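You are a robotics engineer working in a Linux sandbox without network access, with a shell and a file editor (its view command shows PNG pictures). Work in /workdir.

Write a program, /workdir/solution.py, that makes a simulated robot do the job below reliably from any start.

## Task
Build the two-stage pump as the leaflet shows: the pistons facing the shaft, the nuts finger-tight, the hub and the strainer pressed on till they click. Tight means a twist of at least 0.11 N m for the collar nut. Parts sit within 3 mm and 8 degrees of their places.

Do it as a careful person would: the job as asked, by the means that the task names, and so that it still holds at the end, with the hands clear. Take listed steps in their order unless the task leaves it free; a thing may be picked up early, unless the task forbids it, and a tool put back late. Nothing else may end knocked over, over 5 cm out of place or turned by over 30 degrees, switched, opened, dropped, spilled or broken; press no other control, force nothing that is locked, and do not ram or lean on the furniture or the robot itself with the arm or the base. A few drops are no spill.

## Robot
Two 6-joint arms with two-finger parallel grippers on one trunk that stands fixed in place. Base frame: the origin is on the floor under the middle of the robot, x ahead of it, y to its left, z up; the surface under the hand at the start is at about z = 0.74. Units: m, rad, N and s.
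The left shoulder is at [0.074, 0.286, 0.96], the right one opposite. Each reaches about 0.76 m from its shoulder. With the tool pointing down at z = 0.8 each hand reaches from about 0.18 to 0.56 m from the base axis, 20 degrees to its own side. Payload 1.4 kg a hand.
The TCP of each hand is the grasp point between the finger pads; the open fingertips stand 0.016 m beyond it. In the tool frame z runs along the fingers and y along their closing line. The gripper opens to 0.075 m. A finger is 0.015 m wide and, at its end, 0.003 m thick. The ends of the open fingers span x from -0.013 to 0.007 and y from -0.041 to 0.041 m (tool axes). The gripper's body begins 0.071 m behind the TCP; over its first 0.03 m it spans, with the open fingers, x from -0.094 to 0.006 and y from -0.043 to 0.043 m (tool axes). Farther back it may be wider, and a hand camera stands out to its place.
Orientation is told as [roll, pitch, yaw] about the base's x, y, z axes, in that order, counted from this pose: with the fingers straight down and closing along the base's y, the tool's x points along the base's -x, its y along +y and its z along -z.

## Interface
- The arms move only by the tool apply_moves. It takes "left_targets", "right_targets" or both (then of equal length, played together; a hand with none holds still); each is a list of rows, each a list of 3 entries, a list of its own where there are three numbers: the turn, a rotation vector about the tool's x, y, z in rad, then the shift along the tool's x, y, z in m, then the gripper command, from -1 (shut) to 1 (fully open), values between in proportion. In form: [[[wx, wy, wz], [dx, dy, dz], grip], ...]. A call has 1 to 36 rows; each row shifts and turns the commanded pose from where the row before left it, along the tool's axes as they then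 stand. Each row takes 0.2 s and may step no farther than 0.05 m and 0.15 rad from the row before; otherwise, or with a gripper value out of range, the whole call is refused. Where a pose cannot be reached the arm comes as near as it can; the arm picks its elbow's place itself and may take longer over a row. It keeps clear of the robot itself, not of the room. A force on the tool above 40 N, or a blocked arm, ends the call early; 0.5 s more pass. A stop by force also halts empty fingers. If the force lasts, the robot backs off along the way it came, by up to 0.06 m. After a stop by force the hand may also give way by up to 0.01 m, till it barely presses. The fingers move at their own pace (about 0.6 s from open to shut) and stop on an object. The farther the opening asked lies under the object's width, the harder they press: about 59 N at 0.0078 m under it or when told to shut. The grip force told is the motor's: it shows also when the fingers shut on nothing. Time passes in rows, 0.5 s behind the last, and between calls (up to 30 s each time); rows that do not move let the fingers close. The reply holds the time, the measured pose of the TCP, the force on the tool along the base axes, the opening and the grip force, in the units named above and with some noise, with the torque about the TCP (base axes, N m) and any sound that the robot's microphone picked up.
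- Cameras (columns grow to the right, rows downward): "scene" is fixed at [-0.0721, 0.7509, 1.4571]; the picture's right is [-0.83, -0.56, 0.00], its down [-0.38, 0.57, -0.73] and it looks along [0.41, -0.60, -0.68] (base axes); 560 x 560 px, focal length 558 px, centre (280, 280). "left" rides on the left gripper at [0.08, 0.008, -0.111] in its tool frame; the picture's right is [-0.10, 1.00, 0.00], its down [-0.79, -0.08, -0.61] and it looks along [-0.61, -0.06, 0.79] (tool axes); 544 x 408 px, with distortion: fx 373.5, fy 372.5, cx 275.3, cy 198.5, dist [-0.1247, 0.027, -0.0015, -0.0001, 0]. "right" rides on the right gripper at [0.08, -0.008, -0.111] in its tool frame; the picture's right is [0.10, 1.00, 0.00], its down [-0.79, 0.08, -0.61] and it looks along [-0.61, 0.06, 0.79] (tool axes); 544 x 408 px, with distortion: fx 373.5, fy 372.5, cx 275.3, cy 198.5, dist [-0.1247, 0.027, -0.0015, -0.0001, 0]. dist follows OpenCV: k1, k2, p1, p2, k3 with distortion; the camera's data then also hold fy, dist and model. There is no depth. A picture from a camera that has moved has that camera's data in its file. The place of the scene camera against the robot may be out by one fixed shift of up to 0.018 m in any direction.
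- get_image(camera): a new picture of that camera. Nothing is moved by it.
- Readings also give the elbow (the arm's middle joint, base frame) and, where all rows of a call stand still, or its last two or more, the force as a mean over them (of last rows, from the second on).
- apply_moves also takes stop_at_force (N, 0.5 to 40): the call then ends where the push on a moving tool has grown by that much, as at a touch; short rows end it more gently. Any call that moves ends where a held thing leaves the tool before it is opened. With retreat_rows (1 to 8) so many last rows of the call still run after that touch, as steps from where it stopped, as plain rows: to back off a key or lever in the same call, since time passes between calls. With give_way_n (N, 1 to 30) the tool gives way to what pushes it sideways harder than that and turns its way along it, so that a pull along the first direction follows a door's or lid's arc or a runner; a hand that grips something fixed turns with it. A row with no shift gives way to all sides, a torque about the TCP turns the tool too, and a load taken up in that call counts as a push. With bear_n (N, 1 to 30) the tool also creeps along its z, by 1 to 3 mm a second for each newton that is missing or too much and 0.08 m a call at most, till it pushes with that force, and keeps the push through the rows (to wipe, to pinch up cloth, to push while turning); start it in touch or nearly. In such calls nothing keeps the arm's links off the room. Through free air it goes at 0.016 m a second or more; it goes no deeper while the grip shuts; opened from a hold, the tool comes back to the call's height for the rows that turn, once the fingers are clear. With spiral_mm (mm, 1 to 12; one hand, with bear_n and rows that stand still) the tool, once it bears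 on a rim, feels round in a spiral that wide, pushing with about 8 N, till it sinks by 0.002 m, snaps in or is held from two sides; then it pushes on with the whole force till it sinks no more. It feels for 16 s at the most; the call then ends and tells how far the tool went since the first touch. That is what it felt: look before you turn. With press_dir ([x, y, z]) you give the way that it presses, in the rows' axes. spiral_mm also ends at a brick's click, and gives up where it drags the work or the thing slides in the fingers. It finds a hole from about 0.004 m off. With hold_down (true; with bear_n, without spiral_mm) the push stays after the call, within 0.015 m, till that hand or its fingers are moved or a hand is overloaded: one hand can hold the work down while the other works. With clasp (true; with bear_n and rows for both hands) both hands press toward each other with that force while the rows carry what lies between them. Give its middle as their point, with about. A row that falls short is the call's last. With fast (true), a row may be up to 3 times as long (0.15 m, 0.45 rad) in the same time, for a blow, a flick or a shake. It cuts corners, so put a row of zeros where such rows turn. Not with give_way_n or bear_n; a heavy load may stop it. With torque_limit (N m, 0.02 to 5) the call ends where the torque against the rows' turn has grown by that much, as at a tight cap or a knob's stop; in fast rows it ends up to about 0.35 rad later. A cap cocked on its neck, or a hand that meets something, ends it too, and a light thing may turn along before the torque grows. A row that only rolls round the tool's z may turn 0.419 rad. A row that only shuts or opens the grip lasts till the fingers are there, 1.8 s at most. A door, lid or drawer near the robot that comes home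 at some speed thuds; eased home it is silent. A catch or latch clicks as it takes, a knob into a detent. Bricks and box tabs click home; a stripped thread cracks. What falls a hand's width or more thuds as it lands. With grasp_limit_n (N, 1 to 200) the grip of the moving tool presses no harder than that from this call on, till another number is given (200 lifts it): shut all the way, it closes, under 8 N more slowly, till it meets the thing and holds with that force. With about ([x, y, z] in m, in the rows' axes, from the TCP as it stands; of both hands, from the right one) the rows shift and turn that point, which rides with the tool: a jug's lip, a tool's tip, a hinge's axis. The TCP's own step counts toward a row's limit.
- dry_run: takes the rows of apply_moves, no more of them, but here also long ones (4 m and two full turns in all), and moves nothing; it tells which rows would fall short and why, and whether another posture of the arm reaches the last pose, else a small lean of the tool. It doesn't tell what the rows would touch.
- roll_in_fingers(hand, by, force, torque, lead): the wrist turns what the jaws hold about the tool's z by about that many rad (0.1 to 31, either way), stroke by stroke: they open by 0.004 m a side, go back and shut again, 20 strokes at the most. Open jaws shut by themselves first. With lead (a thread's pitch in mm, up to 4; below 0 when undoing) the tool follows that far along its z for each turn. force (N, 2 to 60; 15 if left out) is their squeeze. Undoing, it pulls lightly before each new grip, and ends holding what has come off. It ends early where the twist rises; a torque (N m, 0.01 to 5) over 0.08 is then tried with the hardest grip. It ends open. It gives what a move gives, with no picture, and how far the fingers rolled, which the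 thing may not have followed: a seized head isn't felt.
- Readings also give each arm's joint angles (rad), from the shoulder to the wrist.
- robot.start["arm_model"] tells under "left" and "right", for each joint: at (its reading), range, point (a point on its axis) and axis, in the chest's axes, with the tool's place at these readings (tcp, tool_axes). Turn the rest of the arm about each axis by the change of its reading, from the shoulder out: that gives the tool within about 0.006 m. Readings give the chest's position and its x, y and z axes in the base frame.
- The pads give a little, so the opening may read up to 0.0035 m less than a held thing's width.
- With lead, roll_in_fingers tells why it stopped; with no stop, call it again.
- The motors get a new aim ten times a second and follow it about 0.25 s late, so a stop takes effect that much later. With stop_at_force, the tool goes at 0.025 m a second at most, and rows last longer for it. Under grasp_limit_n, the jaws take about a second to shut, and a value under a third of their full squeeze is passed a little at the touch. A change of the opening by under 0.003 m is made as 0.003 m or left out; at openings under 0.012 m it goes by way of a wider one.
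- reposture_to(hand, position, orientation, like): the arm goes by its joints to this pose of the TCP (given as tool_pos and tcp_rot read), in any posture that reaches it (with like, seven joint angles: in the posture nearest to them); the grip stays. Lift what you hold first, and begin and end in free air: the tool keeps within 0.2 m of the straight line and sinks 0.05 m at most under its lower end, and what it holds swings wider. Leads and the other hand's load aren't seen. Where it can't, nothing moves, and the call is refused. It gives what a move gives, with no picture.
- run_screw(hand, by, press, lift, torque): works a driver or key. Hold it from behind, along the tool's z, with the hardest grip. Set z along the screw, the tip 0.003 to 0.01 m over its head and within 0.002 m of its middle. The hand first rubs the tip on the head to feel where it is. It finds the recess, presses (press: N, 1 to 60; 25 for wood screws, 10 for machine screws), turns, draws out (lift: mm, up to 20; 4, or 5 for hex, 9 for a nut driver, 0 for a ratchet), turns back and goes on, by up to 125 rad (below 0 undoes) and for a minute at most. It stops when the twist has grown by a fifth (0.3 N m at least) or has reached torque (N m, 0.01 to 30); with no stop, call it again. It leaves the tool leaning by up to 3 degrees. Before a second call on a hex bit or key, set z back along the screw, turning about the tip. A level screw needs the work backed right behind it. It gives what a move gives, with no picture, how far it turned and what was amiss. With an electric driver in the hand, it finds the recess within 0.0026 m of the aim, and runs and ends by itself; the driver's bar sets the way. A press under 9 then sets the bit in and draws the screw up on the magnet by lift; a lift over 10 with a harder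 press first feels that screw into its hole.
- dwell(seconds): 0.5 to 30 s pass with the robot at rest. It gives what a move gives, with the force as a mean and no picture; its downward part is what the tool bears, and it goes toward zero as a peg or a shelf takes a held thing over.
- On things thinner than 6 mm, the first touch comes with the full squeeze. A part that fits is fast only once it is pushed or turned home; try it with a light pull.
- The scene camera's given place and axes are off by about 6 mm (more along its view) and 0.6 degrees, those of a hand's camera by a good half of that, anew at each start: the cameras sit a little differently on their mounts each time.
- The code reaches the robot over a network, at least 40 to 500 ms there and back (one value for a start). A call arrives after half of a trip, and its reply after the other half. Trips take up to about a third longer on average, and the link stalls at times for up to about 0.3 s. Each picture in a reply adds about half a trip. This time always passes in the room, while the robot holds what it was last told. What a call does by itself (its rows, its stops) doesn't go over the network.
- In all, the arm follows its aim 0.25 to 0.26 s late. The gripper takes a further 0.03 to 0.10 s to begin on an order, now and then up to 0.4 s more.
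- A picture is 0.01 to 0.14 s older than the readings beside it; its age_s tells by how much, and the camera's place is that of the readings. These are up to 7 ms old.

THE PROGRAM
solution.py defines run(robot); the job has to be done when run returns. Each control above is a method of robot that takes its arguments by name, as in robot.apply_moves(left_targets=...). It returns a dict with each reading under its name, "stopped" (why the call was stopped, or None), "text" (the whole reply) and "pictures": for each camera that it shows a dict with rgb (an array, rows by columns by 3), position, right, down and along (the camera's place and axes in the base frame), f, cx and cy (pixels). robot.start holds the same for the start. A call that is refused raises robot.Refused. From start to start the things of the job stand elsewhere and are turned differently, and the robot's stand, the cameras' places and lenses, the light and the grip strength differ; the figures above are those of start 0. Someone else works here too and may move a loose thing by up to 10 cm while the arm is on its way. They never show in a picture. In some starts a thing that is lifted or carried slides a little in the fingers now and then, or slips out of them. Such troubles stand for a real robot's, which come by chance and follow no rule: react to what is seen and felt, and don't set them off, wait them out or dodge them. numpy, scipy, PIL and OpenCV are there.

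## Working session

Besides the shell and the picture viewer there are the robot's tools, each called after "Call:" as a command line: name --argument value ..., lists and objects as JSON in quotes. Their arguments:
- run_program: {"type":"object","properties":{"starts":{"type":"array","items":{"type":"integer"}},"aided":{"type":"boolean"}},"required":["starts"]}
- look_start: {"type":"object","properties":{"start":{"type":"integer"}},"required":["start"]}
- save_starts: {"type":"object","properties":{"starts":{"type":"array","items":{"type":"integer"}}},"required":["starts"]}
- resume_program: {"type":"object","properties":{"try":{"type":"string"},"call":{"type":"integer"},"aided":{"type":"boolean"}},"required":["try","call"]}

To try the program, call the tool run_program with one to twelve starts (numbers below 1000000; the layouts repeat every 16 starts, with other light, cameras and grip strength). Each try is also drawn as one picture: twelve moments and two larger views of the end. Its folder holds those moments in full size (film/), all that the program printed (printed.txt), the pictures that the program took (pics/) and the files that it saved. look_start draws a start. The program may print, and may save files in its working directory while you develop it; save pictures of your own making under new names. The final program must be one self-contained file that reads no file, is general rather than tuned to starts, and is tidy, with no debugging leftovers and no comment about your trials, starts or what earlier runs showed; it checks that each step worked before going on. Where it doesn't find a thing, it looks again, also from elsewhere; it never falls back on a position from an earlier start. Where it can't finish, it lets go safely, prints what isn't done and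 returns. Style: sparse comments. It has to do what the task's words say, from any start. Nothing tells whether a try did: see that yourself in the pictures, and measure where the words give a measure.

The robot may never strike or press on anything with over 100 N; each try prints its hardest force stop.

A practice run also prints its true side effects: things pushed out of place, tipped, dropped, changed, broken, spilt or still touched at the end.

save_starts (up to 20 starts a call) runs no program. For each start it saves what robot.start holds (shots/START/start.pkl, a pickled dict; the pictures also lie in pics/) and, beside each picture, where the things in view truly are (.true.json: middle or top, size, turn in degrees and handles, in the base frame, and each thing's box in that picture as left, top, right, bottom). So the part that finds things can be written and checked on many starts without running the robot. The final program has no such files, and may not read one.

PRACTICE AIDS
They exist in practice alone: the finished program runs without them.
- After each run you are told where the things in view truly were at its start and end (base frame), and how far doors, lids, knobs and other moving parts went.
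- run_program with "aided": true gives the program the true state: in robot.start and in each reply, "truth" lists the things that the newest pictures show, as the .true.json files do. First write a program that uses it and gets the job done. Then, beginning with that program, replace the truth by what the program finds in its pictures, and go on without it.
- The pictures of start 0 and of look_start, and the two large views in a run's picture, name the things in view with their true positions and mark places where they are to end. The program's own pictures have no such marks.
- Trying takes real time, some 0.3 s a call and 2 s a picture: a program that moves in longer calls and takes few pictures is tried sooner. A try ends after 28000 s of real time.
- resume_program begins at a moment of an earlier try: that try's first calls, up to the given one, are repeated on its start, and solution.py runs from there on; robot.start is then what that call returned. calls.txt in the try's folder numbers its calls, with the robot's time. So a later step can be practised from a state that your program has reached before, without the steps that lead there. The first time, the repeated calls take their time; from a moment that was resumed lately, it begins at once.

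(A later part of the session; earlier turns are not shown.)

View /workdir/tmp/v.png

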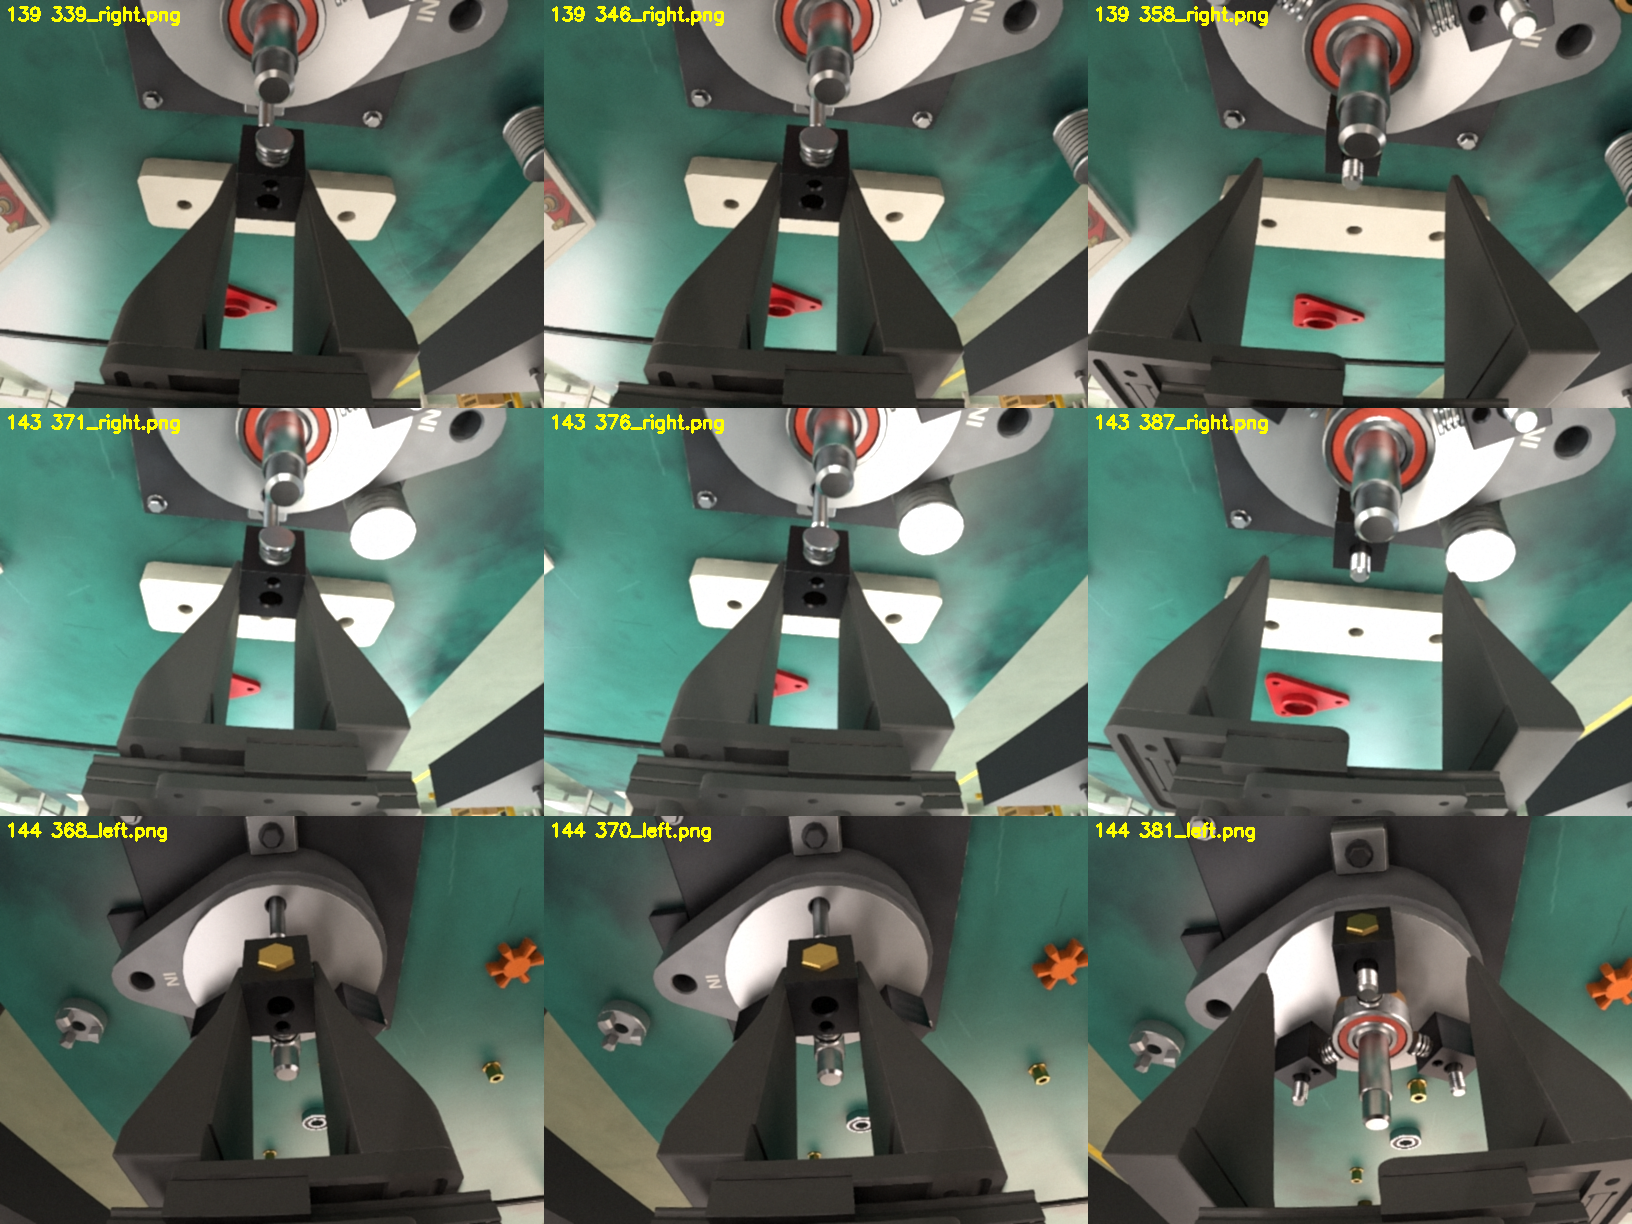

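```bash
cd /workdir; cat src/30_chain.py src/40_arm.py
```

```text
# ---------------------------------------------------------------- kinematics

DOWN = np.diag([-1.0, 1.0, -1.0])
JOINTS = [0, 1, 3, 4, 5, 6]
WRIST = np.array([-43, 0, -166]) * MM
HAND_CORNERS = np.array([(x, y * side, z) for x, y, z in ((88, 0, -124), (0, 42, 0), (0, 53, -53), (-83, 54, -67))
                         for side in (1, -1)]) * MM


def read_pose(reply, side):
    return frame(reply[side + "_tool_pos"], Rotation.from_euler("xyz", reply[side + "_tcp_rot"]).as_matrix() @ DOWN)


def gaps(goals, poses):
    """Shifts and turns, in the outer axes, that take each pose to its goal."""
    turns = goals[:, :3, :3] @ poses[:, :3, :3].transpose(0, 2, 1)
    return np.c_[goals[:, :3, 3] - poses[:, :3, 3], Rotation.from_matrix(turns).as_rotvec()]


def trunk_gaps(readings):
    """How far the hand's corners stay beside and above the trunk's plate, and off the shoulders."""
    x, y, z = np.moveaxis(HAND_CORNERS @ readings[:, :3, :3].transpose(0, 2, 1) + readings[:, None, :3, 3], -1, 0)
    return np.maximum(x - 0.172, np.abs(y) - 0.451), z - 0.877, np.hypot(x - 0.06, np.abs(y) - 0.3) - 0.068


class Chain:
    """An arm's joints, and how the true tool lies off its readings (joint offsets, sag, base and tool)."""
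    PRIOR = np.r_[[0.05] * 6, [0.04] * 4, [0.015, 0.015, 0.008], [0.02] * 3, [0.003] * 3, [0.015] * 3]

    def __init__(self, start, side):
        model = start["arm_model"][side]
        chest = frame(start["chest position"], Rotation.from_matrix(np.array(start["chest axes"]).T).as_matrix())
        self.at, self.range = np.array(model["at"])[JOINTS], np.array(model["range"])[JOINTS]
        self.points = carry(chest, np.array(model["point"])[JOINTS])
        self.axes = unit(np.array(model["axis"])[JOINTS]) @ chest[:3, :3].T
        self.home = chest @ frame(model["tcp"], Rotation.from_matrix(np.array(model["tool_axes"]).T).as_matrix())
        self.screws = np.zeros((6, 4, 4))
        for screw, axis, point in zip(self.screws, self.axes, self.points):
            screw[:3, :3], screw[:3, 3] = np.cross(axis, -np.eye(3)), np.cross(point, axis)
        self.shoulder = np.r_[self.points[0, :2], self.points[1, 2]]
        self.range[2, 0] = 0.45
        self.sightings = []
        self.adopt(np.zeros(len(self.PRIOR)))

    def adopt(self, errors):
        self.errors = errors
        self.base = frame(self.shoulder) @ twist(errors[10:16]) @ frame(-self.shoulder)
        self.tool = twist(errors[16:])

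    def nominal(self, joints):
        """Tool poses, Jacobians and the joints' places for rows of joint angles."""
        pose, axes, points = np.broadcast_to(np.eye(4), (len(joints), 4, 4)), [], []
        for k, screw in enumerate(self.screws):
            axes.append(pose[:, :3, :3] @ self.axes[k])
            points.append(pose[:, :3, :3] @ self.points[k] + pose[:, :3, 3])
            angle = (joints[:, k] - self.at[k])[:, None, None]
            pose = pose @ (np.eye(4) + np.sin(angle) * screw + (1 - np.cos(angle)) * (screw @ screw))
        pose, axes, points = pose @ self.home, np.stack(axes, 1), np.stack(points, 1)
        jacobian = np.concatenate([np.cross(axes, pose[:, None, :3, 3] - points), axes], 2).transpose(0, 2, 1)
        return pose, jacobian, points

    def wrists(self, poses, joints):
        """For each tool pose, the frame of the link that the last joint turns against."""
        back = np.tile(frame(WRIST), (len(poses), 1, 1))
        back[:, :3, :3] = Rotation.from_rotvec(-Z * joints[:, 5:] * (self.axes[5] @ self.home[:3, 2])).as_matrix()
        return poses @ back

    def _bend(self, jacobian):
        return self.errors[:6] + np.pad(self.errors[6:10] * jacobian[:, 2, 1:5], ((0, 0), (1, 1)))

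    def warp(self, joints):
        """The frames that turn tool readings at these joint angles into true poses."""
        pose, jacobian, _ = self.nominal(joints)
        return self.base @ self.nominal(joints + self._bend(jacobian))[0] @ np.linalg.inv(pose)

    def true(self, reading, joints):
        return self.warp(joints[None])[0] @ reading @ self.tool

    def reading(self, pose, joints):
        return inv(self.warp(joints[None])[0]) @ pose @ inv(self.tool)

    def solve(self, poses, near=None):
        """Joint angles for true tool poses, and how far (rad) each stays from the limits; below 0 if out of reach."""
        goals = inv(self.base) @ np.array(poses).reshape(-1, 4, 4) @ inv(self.tool)
        if near is None:
            away = goals[:, :2, 3] - 0.08 * goals[:, :2, 2] + 0.043 * -goals[:, :2, 0] - self.shoulder[:2]
            heading = np.arctan2(away[:, 1], away[:, 0])
            spin = wrap(np.arctan2(-goals[:, 0, 1], goals[:, 1, 1]) - heading)
            joints = np.tile([0, 0.7, 1.3, 0.9, 1.57, 0], (len(goals), 1))
            joints[:, 0], joints[:, 5] = heading * self.axes[0, 2], spin * np.sign(self.axes[5, 2])
        else:
            joints = np.broadcast_to(near, (len(goals), 6)) + self.errors[:6]
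        for _ in range(14):
            pose, jacobian, _ = self.nominal(joints)
            gap, across = gaps(goals, pose), jacobian.transpose(0, 2, 1)
            if np.abs(gap).max(initial=0) < 1e-5:
                break
            step = np.linalg.solve(across @ jacobian + 2e-5 * np.eye(6), across @ gap[..., None])[..., 0]
            joints = joints + step / np.maximum(1, np.abs(step).max(1, keepdims=True) / 0.45)
        joints = joints - self._bend(jacobian)
        room = np.minimum(joints - self.range[:, 0], self.range[:, 1] - joints).min(1) - 0.1
        beside, above, off = trunk_gaps(self.nominal(joints)[0])
        room = np.minimum(room, 8 * np.minimum(np.maximum(beside, above), off).min(1) + 0.04)
        return joints, np.where(np.abs(gap).max(1) < 3e-4, room, -1.0)

    def learn(self, joints, reading, pose, info):
        """Adds a true tool pose seen in a picture and fits the errors anew."""
        cover = np.linalg.inv(info + np.diag([50.0] * 3 + [10.0] * 3) ** 2) + np.diag([4e-4] * 3 + [2e-3] * 3) ** 2
        self.sightings.append((joints, reading, pose, np.linalg.cholesky(np.linalg.inv(cover)).T))
        self._refit()

    def rebase(self, move):
        self.sightings = [(joints, reading, move @ pose, scale) for joints, reading, pose, scale in self.sightings]
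        self.errors[10:16] = untwist(frame(-self.shoulder) @ move @ self.base @ frame(self.shoulder))
        self._refit()

    def _refit(self):
        joints, readings, poses, scales = (np.array(column) for column in zip(*self.sightings))

        def misses(errors):
            self.adopt(errors)
            return np.einsum("ijk,ik->ij", scales, gaps(poses, self.warp(joints) @ readings @ self.tool))

        errors = self.errors
        for _ in range(3):
            miss = misses(errors)
            weight = np.repeat(1 / (1 + (miss ** 2).sum(1) / 25), 6)
            slope = np.array([(miss - misses(errors + 1e-5 * axis)).ravel() * 1e5 for axis in np.eye(len(errors))])
            normal = (slope * weight) @ slope.T + np.diag(self.PRIOR ** -2)
            errors = errors + np.linalg.solve(normal, (slope * weight) @ miss.ravel() - errors / self.PRIOR ** 2)
        self.adopt(errors)
# ---------------------------------------------------------------- an arm with its gripper and camera

SPAN = 0.075
MARGIN, HEADROOM = 10, 8 * MM
TIP = 0.0155
STIFFNESS, RIGIDITY, LEVER = 2000.0, 10000.0, 0.24
FINGERS = {side: Shape(finger(side)) for side in (1, -1)}
FINGER_SKINS = {side: np.vstack([shape.skin(5), shape.points[shape.points[:, 2] > 0]]) + Z * MM
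                for side, shape in FINGERS.items()}
BODY_SKIN = Shape([Prism(box(-94, 7, -46, 46), -101, -69), Prism(box(-78, 7, -30, 30), -70, -55),
                   Prism(circle(33, (-43, 0)), -220, -100), Prism(box(58, 104, -26, 26), -140, -95),
                   Prism(box(-20, 70, -20, 20), -150, -112)], step=8, cell=2).skin(8)
MOTOR_SKIN = carry(frame(rotation=rot(-Y * 90 * DEG)), Shape([Prism(circle(32), 36, 94)], step=8, cell=2).skin(8))


def hand_cloud(opening):
    return np.vstack([BODY_SKIN] + [skin + Y * side * opening / 2 for side, skin in FINGER_SKINS.items()])


def grip_for(width):
    return min(2 * width / SPAN - 1, 1)


def between(start, goal, step=0.03, angle=0.12):
    """Poses along the straight way to the goal."""
    gap = gaps(goal[None], start[None])[0]
    count = int(max(norm(gap[:3]) / step, norm(gap[3:]) / angle)) + 1
    return [turned(shifted(start, gap[:3] * k / count), gap[3:] * k / count) for k in range(1, count + 1)]


class Arm:
    def __init__(self, robot, side, scene):
        self.robot, self.side, self.scene, self.chain = robot, side, scene, Chain(robot.start, side)
        self.failures = []
        self._take(robot.start)
        self.command, self.grip, self.offset = self.reading, 1.0, np.eye(4)
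        self.mount, self.told_mounts = None, []
        self.load, self.hold, self.width, self.passing, self.squeeze = None, None, 0.0, 0.0, 200

    def _take(self, reply):
        side = self.side
        self.reply, self.reading = reply, read_pose(reply, side)
        self.joints = np.array(reply[side + "_joint angles"])[JOINTS]
        self.opening, self.force = reply[side + "_opening"], np.array(reply[side + "_wrist_force"])
        self.scene.time = reply["time_s"]
        self._listen(reply)

    def _listen(self, reply):
        for sound in re.findall("snap|click|pop", str(reply.get("heard", ""))):
            self.scene.clicked = sound != "pop"

    @property
    def pose(self):
        return self.offset @ self.chain.true(self.reading, self.joints)

    @property
    def aim(self):
        return self.offset @ self.chain.true(self.command, self.joints)

    def cloud(self):
        """Points on the hand and on what it holds, in the tool frame."""
        held = [carry(self.hold, self.load.kind.cloud)] if self.load else []
        return np.vstack([hand_cloud(self.opening)] + held)

    def move(self, aims, grips=None, joints=None, **options):
        """Plays a row for each aim (a true pose); tells whether all of them ran without a stop."""
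        aims = inv(self.offset) @ np.array(aims)
        if joints is None:
            joints, room = self.chain.solve(aims, self.joints)
            if room.min() < -0.12:
                joints, room = self.chain.solve(aims)
            if room.min() < -0.12:
                self.fall_short(aims[-1])
        commands = np.linalg.inv(self.chain.warp(joints)) @ aims @ inv(self.chain.tool)
        rows, last, pace = [], self.command, 3 if options.get("fast") else 1
        for command, grip in zip(commands, grips or [self.grip] * len(commands)):
            for pose in between(last, command, 0.048 * pace, 0.145 * pace):
                step = untwist(inv(last) @ pose)
                rows.append((pose, [step[3:].round(6).tolist(), step[:3].round(6).tolist(), float(grip)]))
                last = pose
        for first in range(0, len(rows), 36):
            poses, targets = zip(*rows[first:first + 36])
            self._take(self.robot.apply_moves(**{self.side + "_targets": list(targets)}, **options))
            self._follow([self.command, *poses], options)
            self.grip = targets[-1][2]
            dbg_lead(self)  #dbg
            if "out of reach" in self.reply["text"]:
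                self.command = self.reading
                self.fall_short(aims[-1])
            if self.reply["stopped"]:
                return False
        return True

    def fall_short(self, goal):
        self.failures.append(goal)
        raise Trouble(f"the {self.side} arm can't reach there")

    def _follow(self, path, options):
        """Reckons where a call has left the commanded pose."""
        self.command, stopped = path[-1], self.reply["stopped"] or ""
        if "measured one" in stopped:
            self.command = self.reading
            return
        if stopped:
            path = np.array([pose for start, end in zip(path, path[1:])
                             for pose in [start, *between(start, end, MM, 0.01)]])
            self.command = path[norm(gaps(path, self.reading[None]) * [1, 1, 1, 0.1, 0.1, 0.1]).argmin()]
        gap = self.reading[:3, 3] - self.command[:3, 3]
        if "press_dir" in options:
            way = self.command[:3, :3] @ options["press_dir"]
            bent = gap + LEVER * (self.command[:3, 2] - self.reading[:3, 2])
            lead = way * max(self.force[2] - 2, 0) / STIFFNESS
            self.command = shifted(self.command, lead + (bent if "spiral_mm" in options else way * (gap @ way)))
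        elif stopped and norm(gap) > 5 * MM:
            self.command = self.reading

    def shift(self, vector, step=0.02, **options):
        return self.move(between(self.aim, shifted(self.aim, vector), step), **options)

    def rise(self, height):
        """Goes straight up, as far as the arm reaches."""
        aims = np.array(between(self.aim, shifted(self.aim, Z * height), 0.01))
        able = np.cumprod(self.chain.solve(inv(self.offset) @ aims, self.joints)[1] > -0.09).astype(bool)
        if able.any():
            self.move(aims[able][::-2][::-1])

    def gap(self, goal):
        return gaps(goal[None], self.pose[None])[0]

    def nudge(self, goal, gain=1.0, **options):
        """Moves the command by what the readings say is still missing to the goal."""
        gap = self.gap(goal) * gain
        if self.force[2] > 7 and "stop_at_force" not in options:
            gap[2] = max(gap[2], 0)
        return self.move(between(self.aim, turned(shifted(self.aim, gap[:3]), gap[3:]), 0.008, 0.08), **options)

    def settle(self, goal, within=0.6 * MM, tries=5):
        """Works against the joints' friction till the readings put the tool at the goal."""
        for attempt in range(tries):
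            gap = self.gap(goal)
            if norm(gap[:3] * [1, 1, 0.4]) < within and norm(gap[3:]) < 15 * within:
                break
            self.nudge(goal, 0.9 if attempt < 2 else 0.6)

    def sink(self, goal, within=0.7 * MM):
        """Goes down to the goal, ready to stop at a touch; tells how far above it the tool has stayed."""
        stops = 0
        for attempt, gain in enumerate((1, 1, 0.7, 0.7, 0.5, 0.5, 0.5)):
            if stops > 1 or norm(self.gap(goal)[:3] * [1, 1, 0.7]) < within * (1 + 0.6 * max(attempt - 2, 0)):
                break
            stops += not self.nudge(goal, gain, stop_at_force=7)
        return -self.gap(goal)[2]

    def press(self, force, depth=0.0, aims=None, **options):
        """Lets the tool creep straight down, for about that depth or through those aims, to bear with that force."""
        aims = aims or [self.aim] * min(int(max(depth, 0) / 0.003) + 4, 36)
        return self.move(aims, bear_n=force, press_dir=(self.aim[:3, :3].T @ -Z).round(5).tolist(), **options)

    def relax(self):
        self.move([shifted(self.pose, Z * max(self.force[2], 0) / RIGIDITY)])

    def tug(self):
        """Pulls lightly upward and gives in again; tells whether what the hand holds is fast."""
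        self.relax()
        low = self.pose[2, 3]
        for step in (5.5, 3, 3, 3, 3):
            self.shift(Z * step * MM)
            note("  tug", (self.pose[2, 3] - low) * 1e3, self.force, self.opening * 1e3)  #dbg
            if self.pose[2, 3] - low > 3.5 * MM:
                return False
            if self.force[2] < -6.5:
                break
        self.shift(Z * self.force[2] / STIFFNESS)
        return True

    def open(self, width, **options):
        self.move([self.aim], [grip_for(width)], **options)

    def shut(self, force=200):
        self.open(0, **({} if force == self.squeeze else {"grasp_limit_n": force}))
        self.squeeze = force

    def take(self, part, hold, grasp):
        self.load, self.hold, part.trail = part, hold, []
        self.width, self.passing = min(self.opening, grasp.width), min(grasp.opening, self.opening + 8 * MM)

    @property
    def holding(self):
        return self.opening > max(self.width - 6 * MM, self.width / 2)

    def check_load(self):
        if self.load and not self.holding:
            raise Trouble(f"the {self.load.kind.name} has slipped out")

    def adjust(self, view, fit, keep=True):
        """Takes a fit of fixed things, made about the tool, as a correction of where the tool is."""
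        seen = inv(fit.move) @ view.tool
        if keep:
            self.chain.learn(view.joints, view.reading, seen, fit.info)
        modelled = self.chain.true(view.reading, view.joints)
        gap = np.linalg.solve(fit.info + np.diag(sizes(1.2, 0.2) ** -2), fit.info @ gaps(seen[None], modelled[None])[0])
        self.offset = turned(shifted(modelled, gap[:3]), gap[3:]) @ inv(modelled)
        self.place(view)

    def look(self):
        reply = self.robot.get_image(camera=self.side)
        self._listen(reply)
        view = View(reply["pictures"][self.side])
        view.arm, view.joints, view.opening, view.time = self, self.joints, self.opening, self.scene.time
        self.told_mounts = self.told_mounts[-4:] + [untwist(inv(self.reading) @ view.told)]
        told_mount = twist(np.median(self.told_mounts, 0))
        view.reading = view.told @ inv(told_mount)
        self.mount = told_mount if self.mount is None else self.mount
        self.place(view)
        return view

    def place(self, view):
        """Gives a view the camera pose that the present calibration implies, and masks the fingers in it."""
        view.pose = self.mount
        mask = np.zeros(view.rgb.shape[:2], np.uint8)
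        for side, shape in FINGERS.items():
            for wedge in shape.pieces:
                pixels = view.pixels(wedge.corners() * MM + Y * side * view.opening / 2)
                cv2.fillConvexPoly(mask, cv2.convexHull(np.round(pixels).astype(np.int32)), 1)
        view.blocked = cv2.dilate(mask, np.ones((5, 5), np.uint8)) > 0
        view.tool = self.offset @ self.chain.true(view.reading, view.joints)
        view.pose = view.tool @ self.mount

    def find_mount(self, views):
        """Finds how the camera really sits from the edges of the fingers."""
        sights = []
        for view in views:
            view.pose = self.mount
            view.blocked = np.zeros_like(view.blocked)
            sights += [(view, shape, frame(Y * side * view.opening / 2), ()) for side, shape in FINGERS.items()]
        starts = [np.r_[0, 0, depth, 0, 0, 0] for depth in (0, 0.006, -0.006, 0.012, -0.012)]
        fit = best_fit(sights, self.mount, sizes((2, 2, 6), 0.2), (22, 12, 8, 5, 3, 2), starts)
        if fit.quality > 0.25:
            self.mount = inv(fit.move) @ self.mount
        note("mount", self.side, fit.quality, untwist(inv(twist(self.told_mounts[0])) @ self.mount) * 1e3)  #dbg
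        for view in views:
            self.place(view)

    def route(self, goal, relief, cloud):
        """Poses and joint angles of a way to the goal: straight up, over everything, straight down.
        Also tells how many of them lead up. None if there is no such way."""
        chain, start = self.chain, self.chain.true(self.command, self.joints)
        (last,), (room,) = chain.solve(goal)
        (first,), (cramped,) = chain.solve(start, self.joints)
        ways = [(tuck, *berth) for berth in ((16, 0.022), (13, 0.015), (MARGIN, HEADROOM)) for tuck in (0, 0.3, 0.6, 1)]
        for tuck, margin, headroom in ways if room > -0.05 else ():
            shares = np.linspace(0, 1, int(np.abs(last - first).max() / 0.09 + 14 * tuck) + 3)[:, None]
            joints = first + (last - first) * shares
            joints[:, 1:5] += tuck * np.sin(math.pi * shares) * ([0.25, 1.45, 1.2, 1.57] - joints[:, 1:5])
            readings = chain.nominal(joints)[0]
            poses = chain.warp(joints) @ readings @ chain.tool
            poses[0], poses[-1] = start, goal
            beside, above, _ = trunk_gaps(readings)
            rise = np.max([relief.rise(poses, cloud, margin),
                           relief.rise(chain.wrists(poses, joints), MOTOR_SKIN, margin),
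                           np.where(beside < 0.012, -above, -1).max(1)], 0)
            heights = poses[:, 2, 3].copy()
            lowest = np.r_[heights[0], np.full(len(heights) - 2, heights[[0, -1]].min()), heights[-1]]
            heights = np.maximum(maximum_filter1d(heights + rise + headroom, 3), lowest if self.load else heights)
            for k in range(len(heights)):
                heights = np.maximum(heights, heights[k] - 0.025 * np.abs(np.arange(len(heights)) - k))
            poses[:, 2, 3] = heights
            up, down = between(start, poses[0], 0.02), between(poses[-1], goal, 0.02)
            poses = np.array(up + list(poses) + [poses[-1]] + down)
            joints = np.vstack([[first] * len(up), joints, [last] * (len(down) + 1)])
            joints, room = chain.solve(poses, joints)
            if room.min() > max(min(cramped - 0.01, -0.07), -0.3):
                return poses, joints, len(up) + 1
        return None

    def draw_in(self):
        """Gives an arm near its limits more room, by a small move that meets nothing; tells whether it did."""
        start, inward = self.aim, unit((self.chain.shoulder - self.aim[:3, 3]) * [1, 1, 0])
        ends = [turned(shifted(start, inward * back + Z * up), np.cross(Z, inward) * lean)
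                for back in (0, 0.02, 0.045, -0.03) for up in (0, 0.02, 0.045) for lean in (0, 0.2, 0.4, -0.25)]
        ways = [np.array([start, *between(start, end, 0.006, 0.05), shifted(end, Z * 0.06)]) for end in ends]
        joints, rooms = zip(*(self.chain.solve(inv(self.offset) @ way, self.joints) for way in ways))
        if not self.scene.parts or rooms[0].min() > 0.05:
            return False
        worth = np.array([np.minimum(room[-2:], 0.3).sum() - 0.01 * len(room) for room in rooms])
        relief, cloud = self.scene.relief([self.load]), self.cloud()
        for k in np.argsort(-worth)[:(worth > worth[0]).sum()]:
            rises = np.array([relief.rise(ways[k], cloud, margin) for margin in (1.5, 6)])
            clear = (rises < np.maximum(rises[:, :1], -7 * MM) + MM).all()
            if clear and rooms[k][:-1].min() > min(rooms[k][0], 0) - 0.03:
                note("  draw in", gaps(ends[k][None], start[None])[0] * 1e3, rooms[0], rooms[k][-2:])  #dbg
                return self.move(ways[k][1:-1], joints=joints[k][1:-1])
        return False

    def travel(self, goal, relief, opening=None):
        """Goes to the goal; the fingers take a new opening once they are clear of everything."""
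        self.offset, cloud, grip = np.eye(4), self.cloud(), self.grip
        if opening is not None:
            cloud, grip = np.vstack([cloud, hand_cloud(min(opening, SPAN))]), grip_for(opening)
        for attempt in range(4):
            if (way := self.route(goal, relief, cloud)) or attempt > 2 or not self.draw_in():
                break
        poses, joints, rising = way or self.fall_short(goal)
        grips = [self.grip] * rising + [grip] * (len(poses) - rising)
        if self.move(poses, grips, joints) and norm(self.gap(goal)[:3]) > 0.012:
            self.move([self.aim] * 3)
        if self.reply["stopped"] or norm(self.gap(goal)[:3]) > 0.025:
            self.command = self.reading
            self.check_load()
            raise Trouble(f"the {self.side} arm didn't arrive")
        self.command = self.command @ twist(untwist(inv(self.command) @ self.reading) * 0.3)
```

```bash
cd /workdir; cat src/60_plan.py
```

```text
# ---------------------------------------------------------------- choosing arm, grasp and pose

PITCHES = [0, 7, 14, 20, 25, 29, 33, 40]
STEEPEST = {SHAFT: 27, STRAINER: 27, NUT: 35}
TIPPING = 70 * DEG
BARE = Relief()


class Seat:
    """Where a part belongs. On its way down it has to find a hole or pin `mouth` mm above the goal. A light push
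    may leave it `short` mm above the goal, and the fingers may be held up by `leeway` mm. The goals move with the
    `anchor`, if there is one."""

    def __init__(self, kind, goals, mouth, short=2.5, leeway=0, anchor=None):
        self.kind, self.goals, self.anchor = kind, np.array(goals), anchor
        self.mouth, self.short, self.leeway = mouth * MM, short * MM, leeway * MM

    def nearest(self, pose):
        return self.goals[norm(gaps(self.goals, pose[None])).argmin()]

    def awkward(self, poses):
        """A cost for leaning the hand so far that the part won't readily go in."""
        pitch = pitch_of(poses) / DEG
        return 3.5 * ((pitch < -15) | (pitch > STEEPEST.get(self.kind, 90)))

    def follow(self, change):
        if self.kind is SHAFT:
            self.goals = self.goals @ flat(yaw=-yaw_of(change))
        else:
            self.goals = change @ self.goals


class Plan:
    def __init__(self, cost, arm, part, grasp, goal):
        self.cost, self.arm, self.part, self.grasp, self.goal, self.final = cost, arm, part, grasp, goal, False


def cheapest(plans):
    return min((plan for plan in plans if plan and plan.cost < np.inf), key=lambda plan: plan.cost, default=None)


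@functools.cache
def level_grasps(kind):
    grip, grasps = kind.grips[0], []
    for pitch in PITCHES + [-12, -24]:
        grasps += grip.grasps(grip.yaws, pitch * DEG)
        grasps += grip.grasps(grip.yaws, pitch * DEG, rise=5 * MM, price=0.4) * (kind is PISTON)
    return grasps


@functools.cache
def rough_grasps(kind):
    """Also shallow, steep and lopsided ones, which do for fetching a part from an awkward place."""
    grasps, first = list(level_grasps(kind)), kind.grips[0]
    for pitch in (46, 52, 60, -36):
        grasps += first.grasps(first.yaws, pitch * DEG)
    for grip in kind.grips:
        for flip in (0, math.pi)[:1 if len(grip.yaws) > 30 else 2]:
            for pitch in (0, 14, 26, 38, -14):
                for rise in (0, 11.5 * MM - grip.low)[:1 + (grip.low < 10 * MM)]:
                    grasps += grip.grasps(grip.yaws, pitch * DEG, 0, flip, rise, 1.0)
        for flip in (0, math.pi):
            for pitch in (0, 14, 26, 36, -14, -26):
                for roll in (7, 13, 20, 27, 33):
                    grasps += grip.grasps(grip.yaws, pitch * DEG, roll * DEG, flip, 0, 1.5 + (roll / 22) ** 2)
            for pitch in (7, 20, 31, 42, 47, 53, -7, -20, -33, -40) if len(grip.yaws) < 10 else ():
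                for roll in (0, 7, 13, 20, 27, 33):
                    grasps += grip.grasps(grip.yaws, pitch * DEG, roll * DEG, flip, 0, 4.5 + (roll / 22) ** 2)
    return grasps


@functools.cache
def hooks(kind):
    """Poses with the shut fingertips in the part's bore."""
    grasps = []
    for pitch in (0, 14, 26, 36, -14, -26):
        for roll in (0, 12, 20, 27, 33, 39, -12, -20, -27, -33, -39):
            rotation = rot(X * roll * DEG) @ rot(-Y * pitch * DEG) @ DOWN
            hook = Grasp(frame(Z * (kind.bore - 2 * MM) - rotation[:, 2] * TIP, rotation), 0.0, 0.0, (roll / 30) ** 2)
            grasps += [hook.moved(flat(yaw=yaw)) for yaw in turns(15)]
    return grasps


def grasps_of(part, rough=False):
    if part.upright:
        return rough_grasps(part.kind) if rough else level_grasps(part.kind)
    if tilt_of(part.pose) < 30 * DEG:
        return rough_grasps(part.kind)
    grasps = [grasp for grip in part.kind.grips for grasp in grip.side_grasps(-part.pose[2, :3])]
    own = Relief([carry(part.pose, part.kind.skin)])
    free = crowding(part.pose @ poses_of(grasps), [grasp.opening + MM for grasp in grasps], own) < np.inf
    return [grasp for grasp, able in zip(grasps, free) if able] + rough_grasps(part.kind) * (tilt_of(part.pose) < 1)


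def poses_of(grasps):
    return np.array([grasp.pose for grasp in grasps]).reshape(-1, 4, 4)


def pitch_of(poses):
    return np.arcsin(np.clip(-poses[:, 2, 0], -1, 1))


def lean_cost(poses):
    pitch = pitch_of(poses)
    return np.where(pitch < -0.02, 0.3 + np.abs(pitch / (36 * DEG)) ** 2, np.abs(pitch / (28 * DEG)) ** 2.3)


def strain(arm, poses, relief, lift=0.0):
    """A cost for nearing the arm's limits at the poses and up to `lift` above them; infinite beyond them,
    and where the wrist's motor would touch something."""
    joints, room = arm.chain.solve(poses)
    room[relief.rise(arm.chain.wrists(poses, joints), MOTOR_SKIN, 6) > -4 * MM] = -1
    able = np.flatnonzero(room > 0)
    if len(able) and np.any(lift):
        raised = poses[able].copy()
        raised[:, 2, 3] += np.broadcast_to(lift, len(poses))[able]
        room[able] = np.minimum(room[able], arm.chain.solve(raised, joints[able])[1] + 0.03)
    awkward = 0.08 * joints[:, 5] ** 2 + 0.5 * (joints[:, 4] - 1.57) ** 2
    return np.where(room > 0, 4 * np.maximum(0.3 - room, 0) + awkward, np.inf)


def crowding(poses, openings, relief, leeway=0.0):
    """A cost for how near the hand comes to things at the poses; infinite where it would touch."""
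    cost = np.where(relief.rise(poses, BODY_SKIN, 6) < leeway - 4 * MM, 0.0, np.inf)
    for side, skin in FINGER_SKINS.items():
        fingers = poses.copy()
        fingers[:, :3, 3] += poses[:, :3, 1] * side * np.reshape(openings, (-1, 1)) / 2
        for margin, price in ((1.5, np.inf), (3, 1.0), (6, 0.4), (10, 0.15)):
            able = np.flatnonzero(np.isfinite(cost))
            cost[able[relief.rise(fingers[able], skin, margin) > leeway]] += price
    return cost


def bare_costs(place, grasps):
    """The cost of each grasp for a part at that place on an empty table, whatever the arm."""
    poses = place @ poses_of(grasps)
    return lean_cost(poses) + crowding(poses, [grasp.opening for grasp in grasps], BARE) + 99 * (poses[:, 2, 2] > -0.4)


def pose_costs(arm, kind, places, grasps, others, seat=None):
    """For each place of a part (rows) and each grasp (columns), the cost of having the hand there."""
    poses = (places[:, None] @ poses_of(grasps)).reshape(-1, 4, 4)
    cost = np.full(len(poses), np.inf)
    away = poses[:, :2, 3] - arm.chain.shoulder[:2]
    spin = np.arctan2(-poses[:, 0, 1], poses[:, 1, 1]) - np.arctan2(away[:, 1], away[:, 0])
    able = np.flatnonzero((poses[:, 2, 2] < -0.4) & (np.cos(spin) > -0.6)
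                          & (norm(away - 0.25 * poses[:, :2, 2]) < 0.56))
    lift = np.repeat(others.rise(places, kind.cloud, MARGIN), len(grasps))[able]
    cost[able] = strain(arm, poses[able], others, np.maximum(lift, 0.02) + HEADROOM) + lean_cost(poses[able])
    able = np.flatnonzero(np.isfinite(cost))
    openings = np.tile([grasp.opening for grasp in grasps], len(places))[able]
    cost[able] += crowding(poses[able], openings, others, seat.leeway if seat else 0.0)
    cost[able] += seat.awkward(poses[able]) if seat else 0.0
    for failure in arm.failures:
        gap = gaps(poses[able], failure[None])
        cost[able] += 1.2 * (norm(gap[:, :2]) < 0.02) * (norm(gap[:, 3:]) < 0.4)
    return cost.reshape(len(places), len(grasps))


class Planner:
    def __init__(self, arms, scene):
        self.arms, self.scene = arms, scene

    @staticmethod
    def picks(arm, part, grasps, others):
        """Those of the grasps by which the arm can take the part, the cheapest first, and their costs."""
        cost = pose_costs(arm, part.kind, part.pose[None], grasps, others)[0] + [grasp.price for grasp in grasps]
        able = np.flatnonzero(np.isfinite(cost))
        eyes = (part.pose @ poses_of([grasps[k] for k in able]) @ arm.mount)[:, :3, 3]
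        near, far = (others.hides(eyes + Z * height, part.middle + Z * 4 * MM) for height in (0.018, 0.045))
        cost[able] += 0.6 * near + 0.6 * far + 2.8 * (near & far)
        order = able[np.argsort(cost[able])]
        return [grasps[k] for k in order], cost[order]

    def effort(self, part, others, rough=True):
        return min(min(self.picks(arm, part, grasps_of(part, rough), others)[1], default=np.inf) for arm in self.arms)

    def move(self, part, goals, extra=0.0, seat=None, most=200, rough=False):
        """The cheapest way to take the part to one of the goals, each of which has its own extra cost."""
        others, plans = self.scene.relief([part]), []
        for arm in self.arms:
            grasps, picks = self.picks(arm, part, grasps_of(part, rough), others)
            if len(grasps) and len(goals):
                best = np.argsort(picks + bare_costs(goals[0], grasps))[:most]
                grasps, picks = [grasps[k] for k in best], picks[best]
                cost = pose_costs(arm, part.kind, goals, grasps, others, seat) + picks + np.reshape(extra, (-1, 1))
                goal, grasp = np.unravel_index(cost.argmin(), cost.shape)
                plans.append(Plan(cost.min(), arm, part, grasps[grasp], goals[goal]))
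        return cheapest(plans)

    def place(self, arm, goals, extra=0.0, seat=None):
        """The cheapest goal for what the arm holds, as it holds it."""
        part, grasp = arm.load, Grasp(inv(arm.hold), arm.width, arm.passing - MM)
        if len(goals) == 0:
            return None
        cost = pose_costs(arm, part.kind, goals, [grasp], self.scene.relief([part]), seat)[:, 0] + extra
        return cheapest([Plan(cost.min(), arm, part, grasp, goals[cost.argmin()])])

    def stands(self, part, tilt=0.0):
        """Poses on free table at that tilt, with a cost for each."""
        spots, room = self.scene.free_spots(part)
        reach = norm(spots[:, None] - [arm.chain.shoulder[:2] for arm in self.arms])
        cost = 20 * np.maximum(0.06 - room, 0) + 5 * np.abs(reach - 0.36).min(1) + norm(spots - part.middle[:2]) / 2
        chosen = []
        for bias in (0, 8 * np.maximum(reach.max(1) - 0.42, 0), 4 * norm(spots - part.middle[:2])):
            for _ in range(min(4, len(spots))):
                chosen.append(np.argmin(cost + bias + 9 * (norm(spots[:, None] - spots[chosen]) < 0.05).any(1)))
        yaws, rest = turns(30), part.kind.rest(righted(part.pose, tilt) if tilt else np.eye(3))
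        poses = [flat(*spots[k], TABLE, yaw) @ rest for k in chosen for yaw in yaws]
        return np.array(poses).reshape(-1, 4, 4), np.repeat(cost[chosen], len(yaws))

    def stages(self, part, seat):
        """Upright poses on free table, with the cost of going on from each to the seat."""
        kind, others, grasps = part.kind, self.scene.relief([part]), level_grasps(part.kind)
        stands, cost = self.stands(part)
        rest = np.full(len(stands), np.inf)
        for arm in self.arms if len(stands) else ():
            seating = pose_costs(arm, kind, seat.goals, grasps, others, seat).min(0)
            best = np.argsort(seating)[:16]
            picking = pose_costs(arm, kind, stands, [grasps[k] for k in best], others)
            rest = np.minimum(rest, (picking + seating[best]).min(1))
        best = np.argsort(cost + rest)[:min(70, np.isfinite(rest).sum())]
        return stands[best], (cost + rest)[best]

    def staging(self, part, seat):
        return self.move(part, *self.stages(part, seat), most=40, rough=True)

    def dragging(self, part, _):
        """The cheapest way to drag a flat part straight over the table to where it is easier to take."""
        kind, others, plans = part.kind, self.scene.relief([part]), []
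        if not (kind.bore and part.upright) or self.effort(part, others, False) < 2:
            return None
        steps = polar(np.arange(1, 13)[:, None] * 0.012, turns(15))
        places = np.array([frame(np.r_[step, 0]) @ part.pose for step in steps.reshape(-1, 2)])
        free = np.cumprod((others.rise(places, kind.cloud, 4.5) < 2 * MM).reshape(steps.shape[:2]), 0).ravel() > 0
        onward = np.full(len(places), np.inf)
        for arm in self.arms:
            picking = pose_costs(arm, kind, places[free], level_grasps(kind)[::3], others)
            onward[free] = np.minimum(onward[free], picking.min(1))
        for arm in self.arms:
            for hook, price in list(zip(*self.picks(arm, part, hooks(kind), others)))[:24]:
                way = np.full(len(places), np.inf)
                way[free] = pose_costs(arm, kind, places[free], [hook], others)[:, 0] + hook.price
                way = np.maximum.accumulate(np.maximum(way, price).reshape(steps.shape[:2])) + 6 * norm(steps)
                cost = way.ravel() + onward
                plans.append(Plan(cost.min(), arm, part, hook, places[cost.argmin()]))
        return cheapest(plans)

    def tipping(self, part, _):
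        """The cheapest way to turn a tumbled part so far that it will fall on toward upright."""
        tilt = tilt_of(part.pose) - TIPPING
        if tilt > (0.6 if part.kind in (SHAFT, STRAINER) else 0.1):
            return self.move(part, *self.stands(part, tilt), most=24)
        return None

    def relaying(self, part, _):
        """The cheapest way to lay a lying part where it is easier to stand up."""
        (stands, cost), others = self.stands(part, tilt_of(part.pose)), self.scene.relief([part])
        if tilt_of(part.pose) < 30 * DEG or len(stands) == 0:
            return None
        grasps = grasps_of(Part(part.kind, stands[0]))
        tipped = flat(z=TABLE) @ part.kind.rest(righted(stands[0], max(tilt_of(part.pose) - TIPPING, 0)))
        effort = np.minimum(bare_costs(flat(z=TABLE), grasps), 6 + bare_costs(tipped, grasps))
        effort += bare_costs(stands[0], grasps) + [grasp.price for grasp in grasps]
        righting = [grasps[k] for k in np.argsort(effort)[:24]]
        cost += np.min([pose_costs(arm, part.kind, stands, righting, others).min(1, initial=np.inf)
                        for arm in self.arms], 0)
        return self.move(part, stands, cost, most=24)

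    def clearing(self, part, _):
        """The cheapest way to set aside a neighbour that keeps the hand off the part."""
        plans, now = [], self.effort(part, self.scene.relief([part]))
        for other in self.scene.loose():
            if now > 3 and other is not part and other.kind is not BOARD and norm(other.middle - part.middle) < 0.2:
                then = self.effort(part, self.scene.relief([part, other]))
                if then < now - 2:
                    stands, cost = self.stands(other, tilt_of(other.pose) * (not other.upright))
                    far = norm(stands[:, :2, 3] - part.middle[:2]) > 0.15
                    plans.append(self.move(other, stands[far], cost[far] + then, most=24, rough=True))
        return cheapest(plans)

    def shut_in(self, part):
        """Whether a loose part would be hard to take once the pump has grown."""
        grid = slab(-0.07, 0.07, -0.07, 0.07, 0.105)
        built = [carry(self.scene.pump, grid[norm(grid[:, :2]) < 0.063]), carry(self.scene.on_pump(z=110), HUB.skin)]
        now = self.scene.relief([part])
        later = Relief(built, now)
        return (part.kind not in (BOARD, IDLER, SHAFT) and self.effort(part, later, False) > 3
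                and self.effort(part, later) > np.clip(self.effort(part, now) + 1, 4, 6.5))

    def choose(self, seat, parts, direct=True):
        """The next move toward filling the seat with one of the parts."""
        best = cheapest(self.move(part, seat.goals, seat=seat) for part in parts if direct and part.upright)
        if best:
            best.final = True
        detours = {self.staging: 2.0, self.dragging: 3.5, self.clearing: 6.0, self.tipping: 8.0, self.relaying: 16.0}
        for detour, price in detours.items():
            if not best or best.cost > price + 2:
                plan = cheapest(detour(part, seat) for part in parts)
                if plan:
                    plan.cost += price
                    best = cheapest([best, plan])
        return best
```

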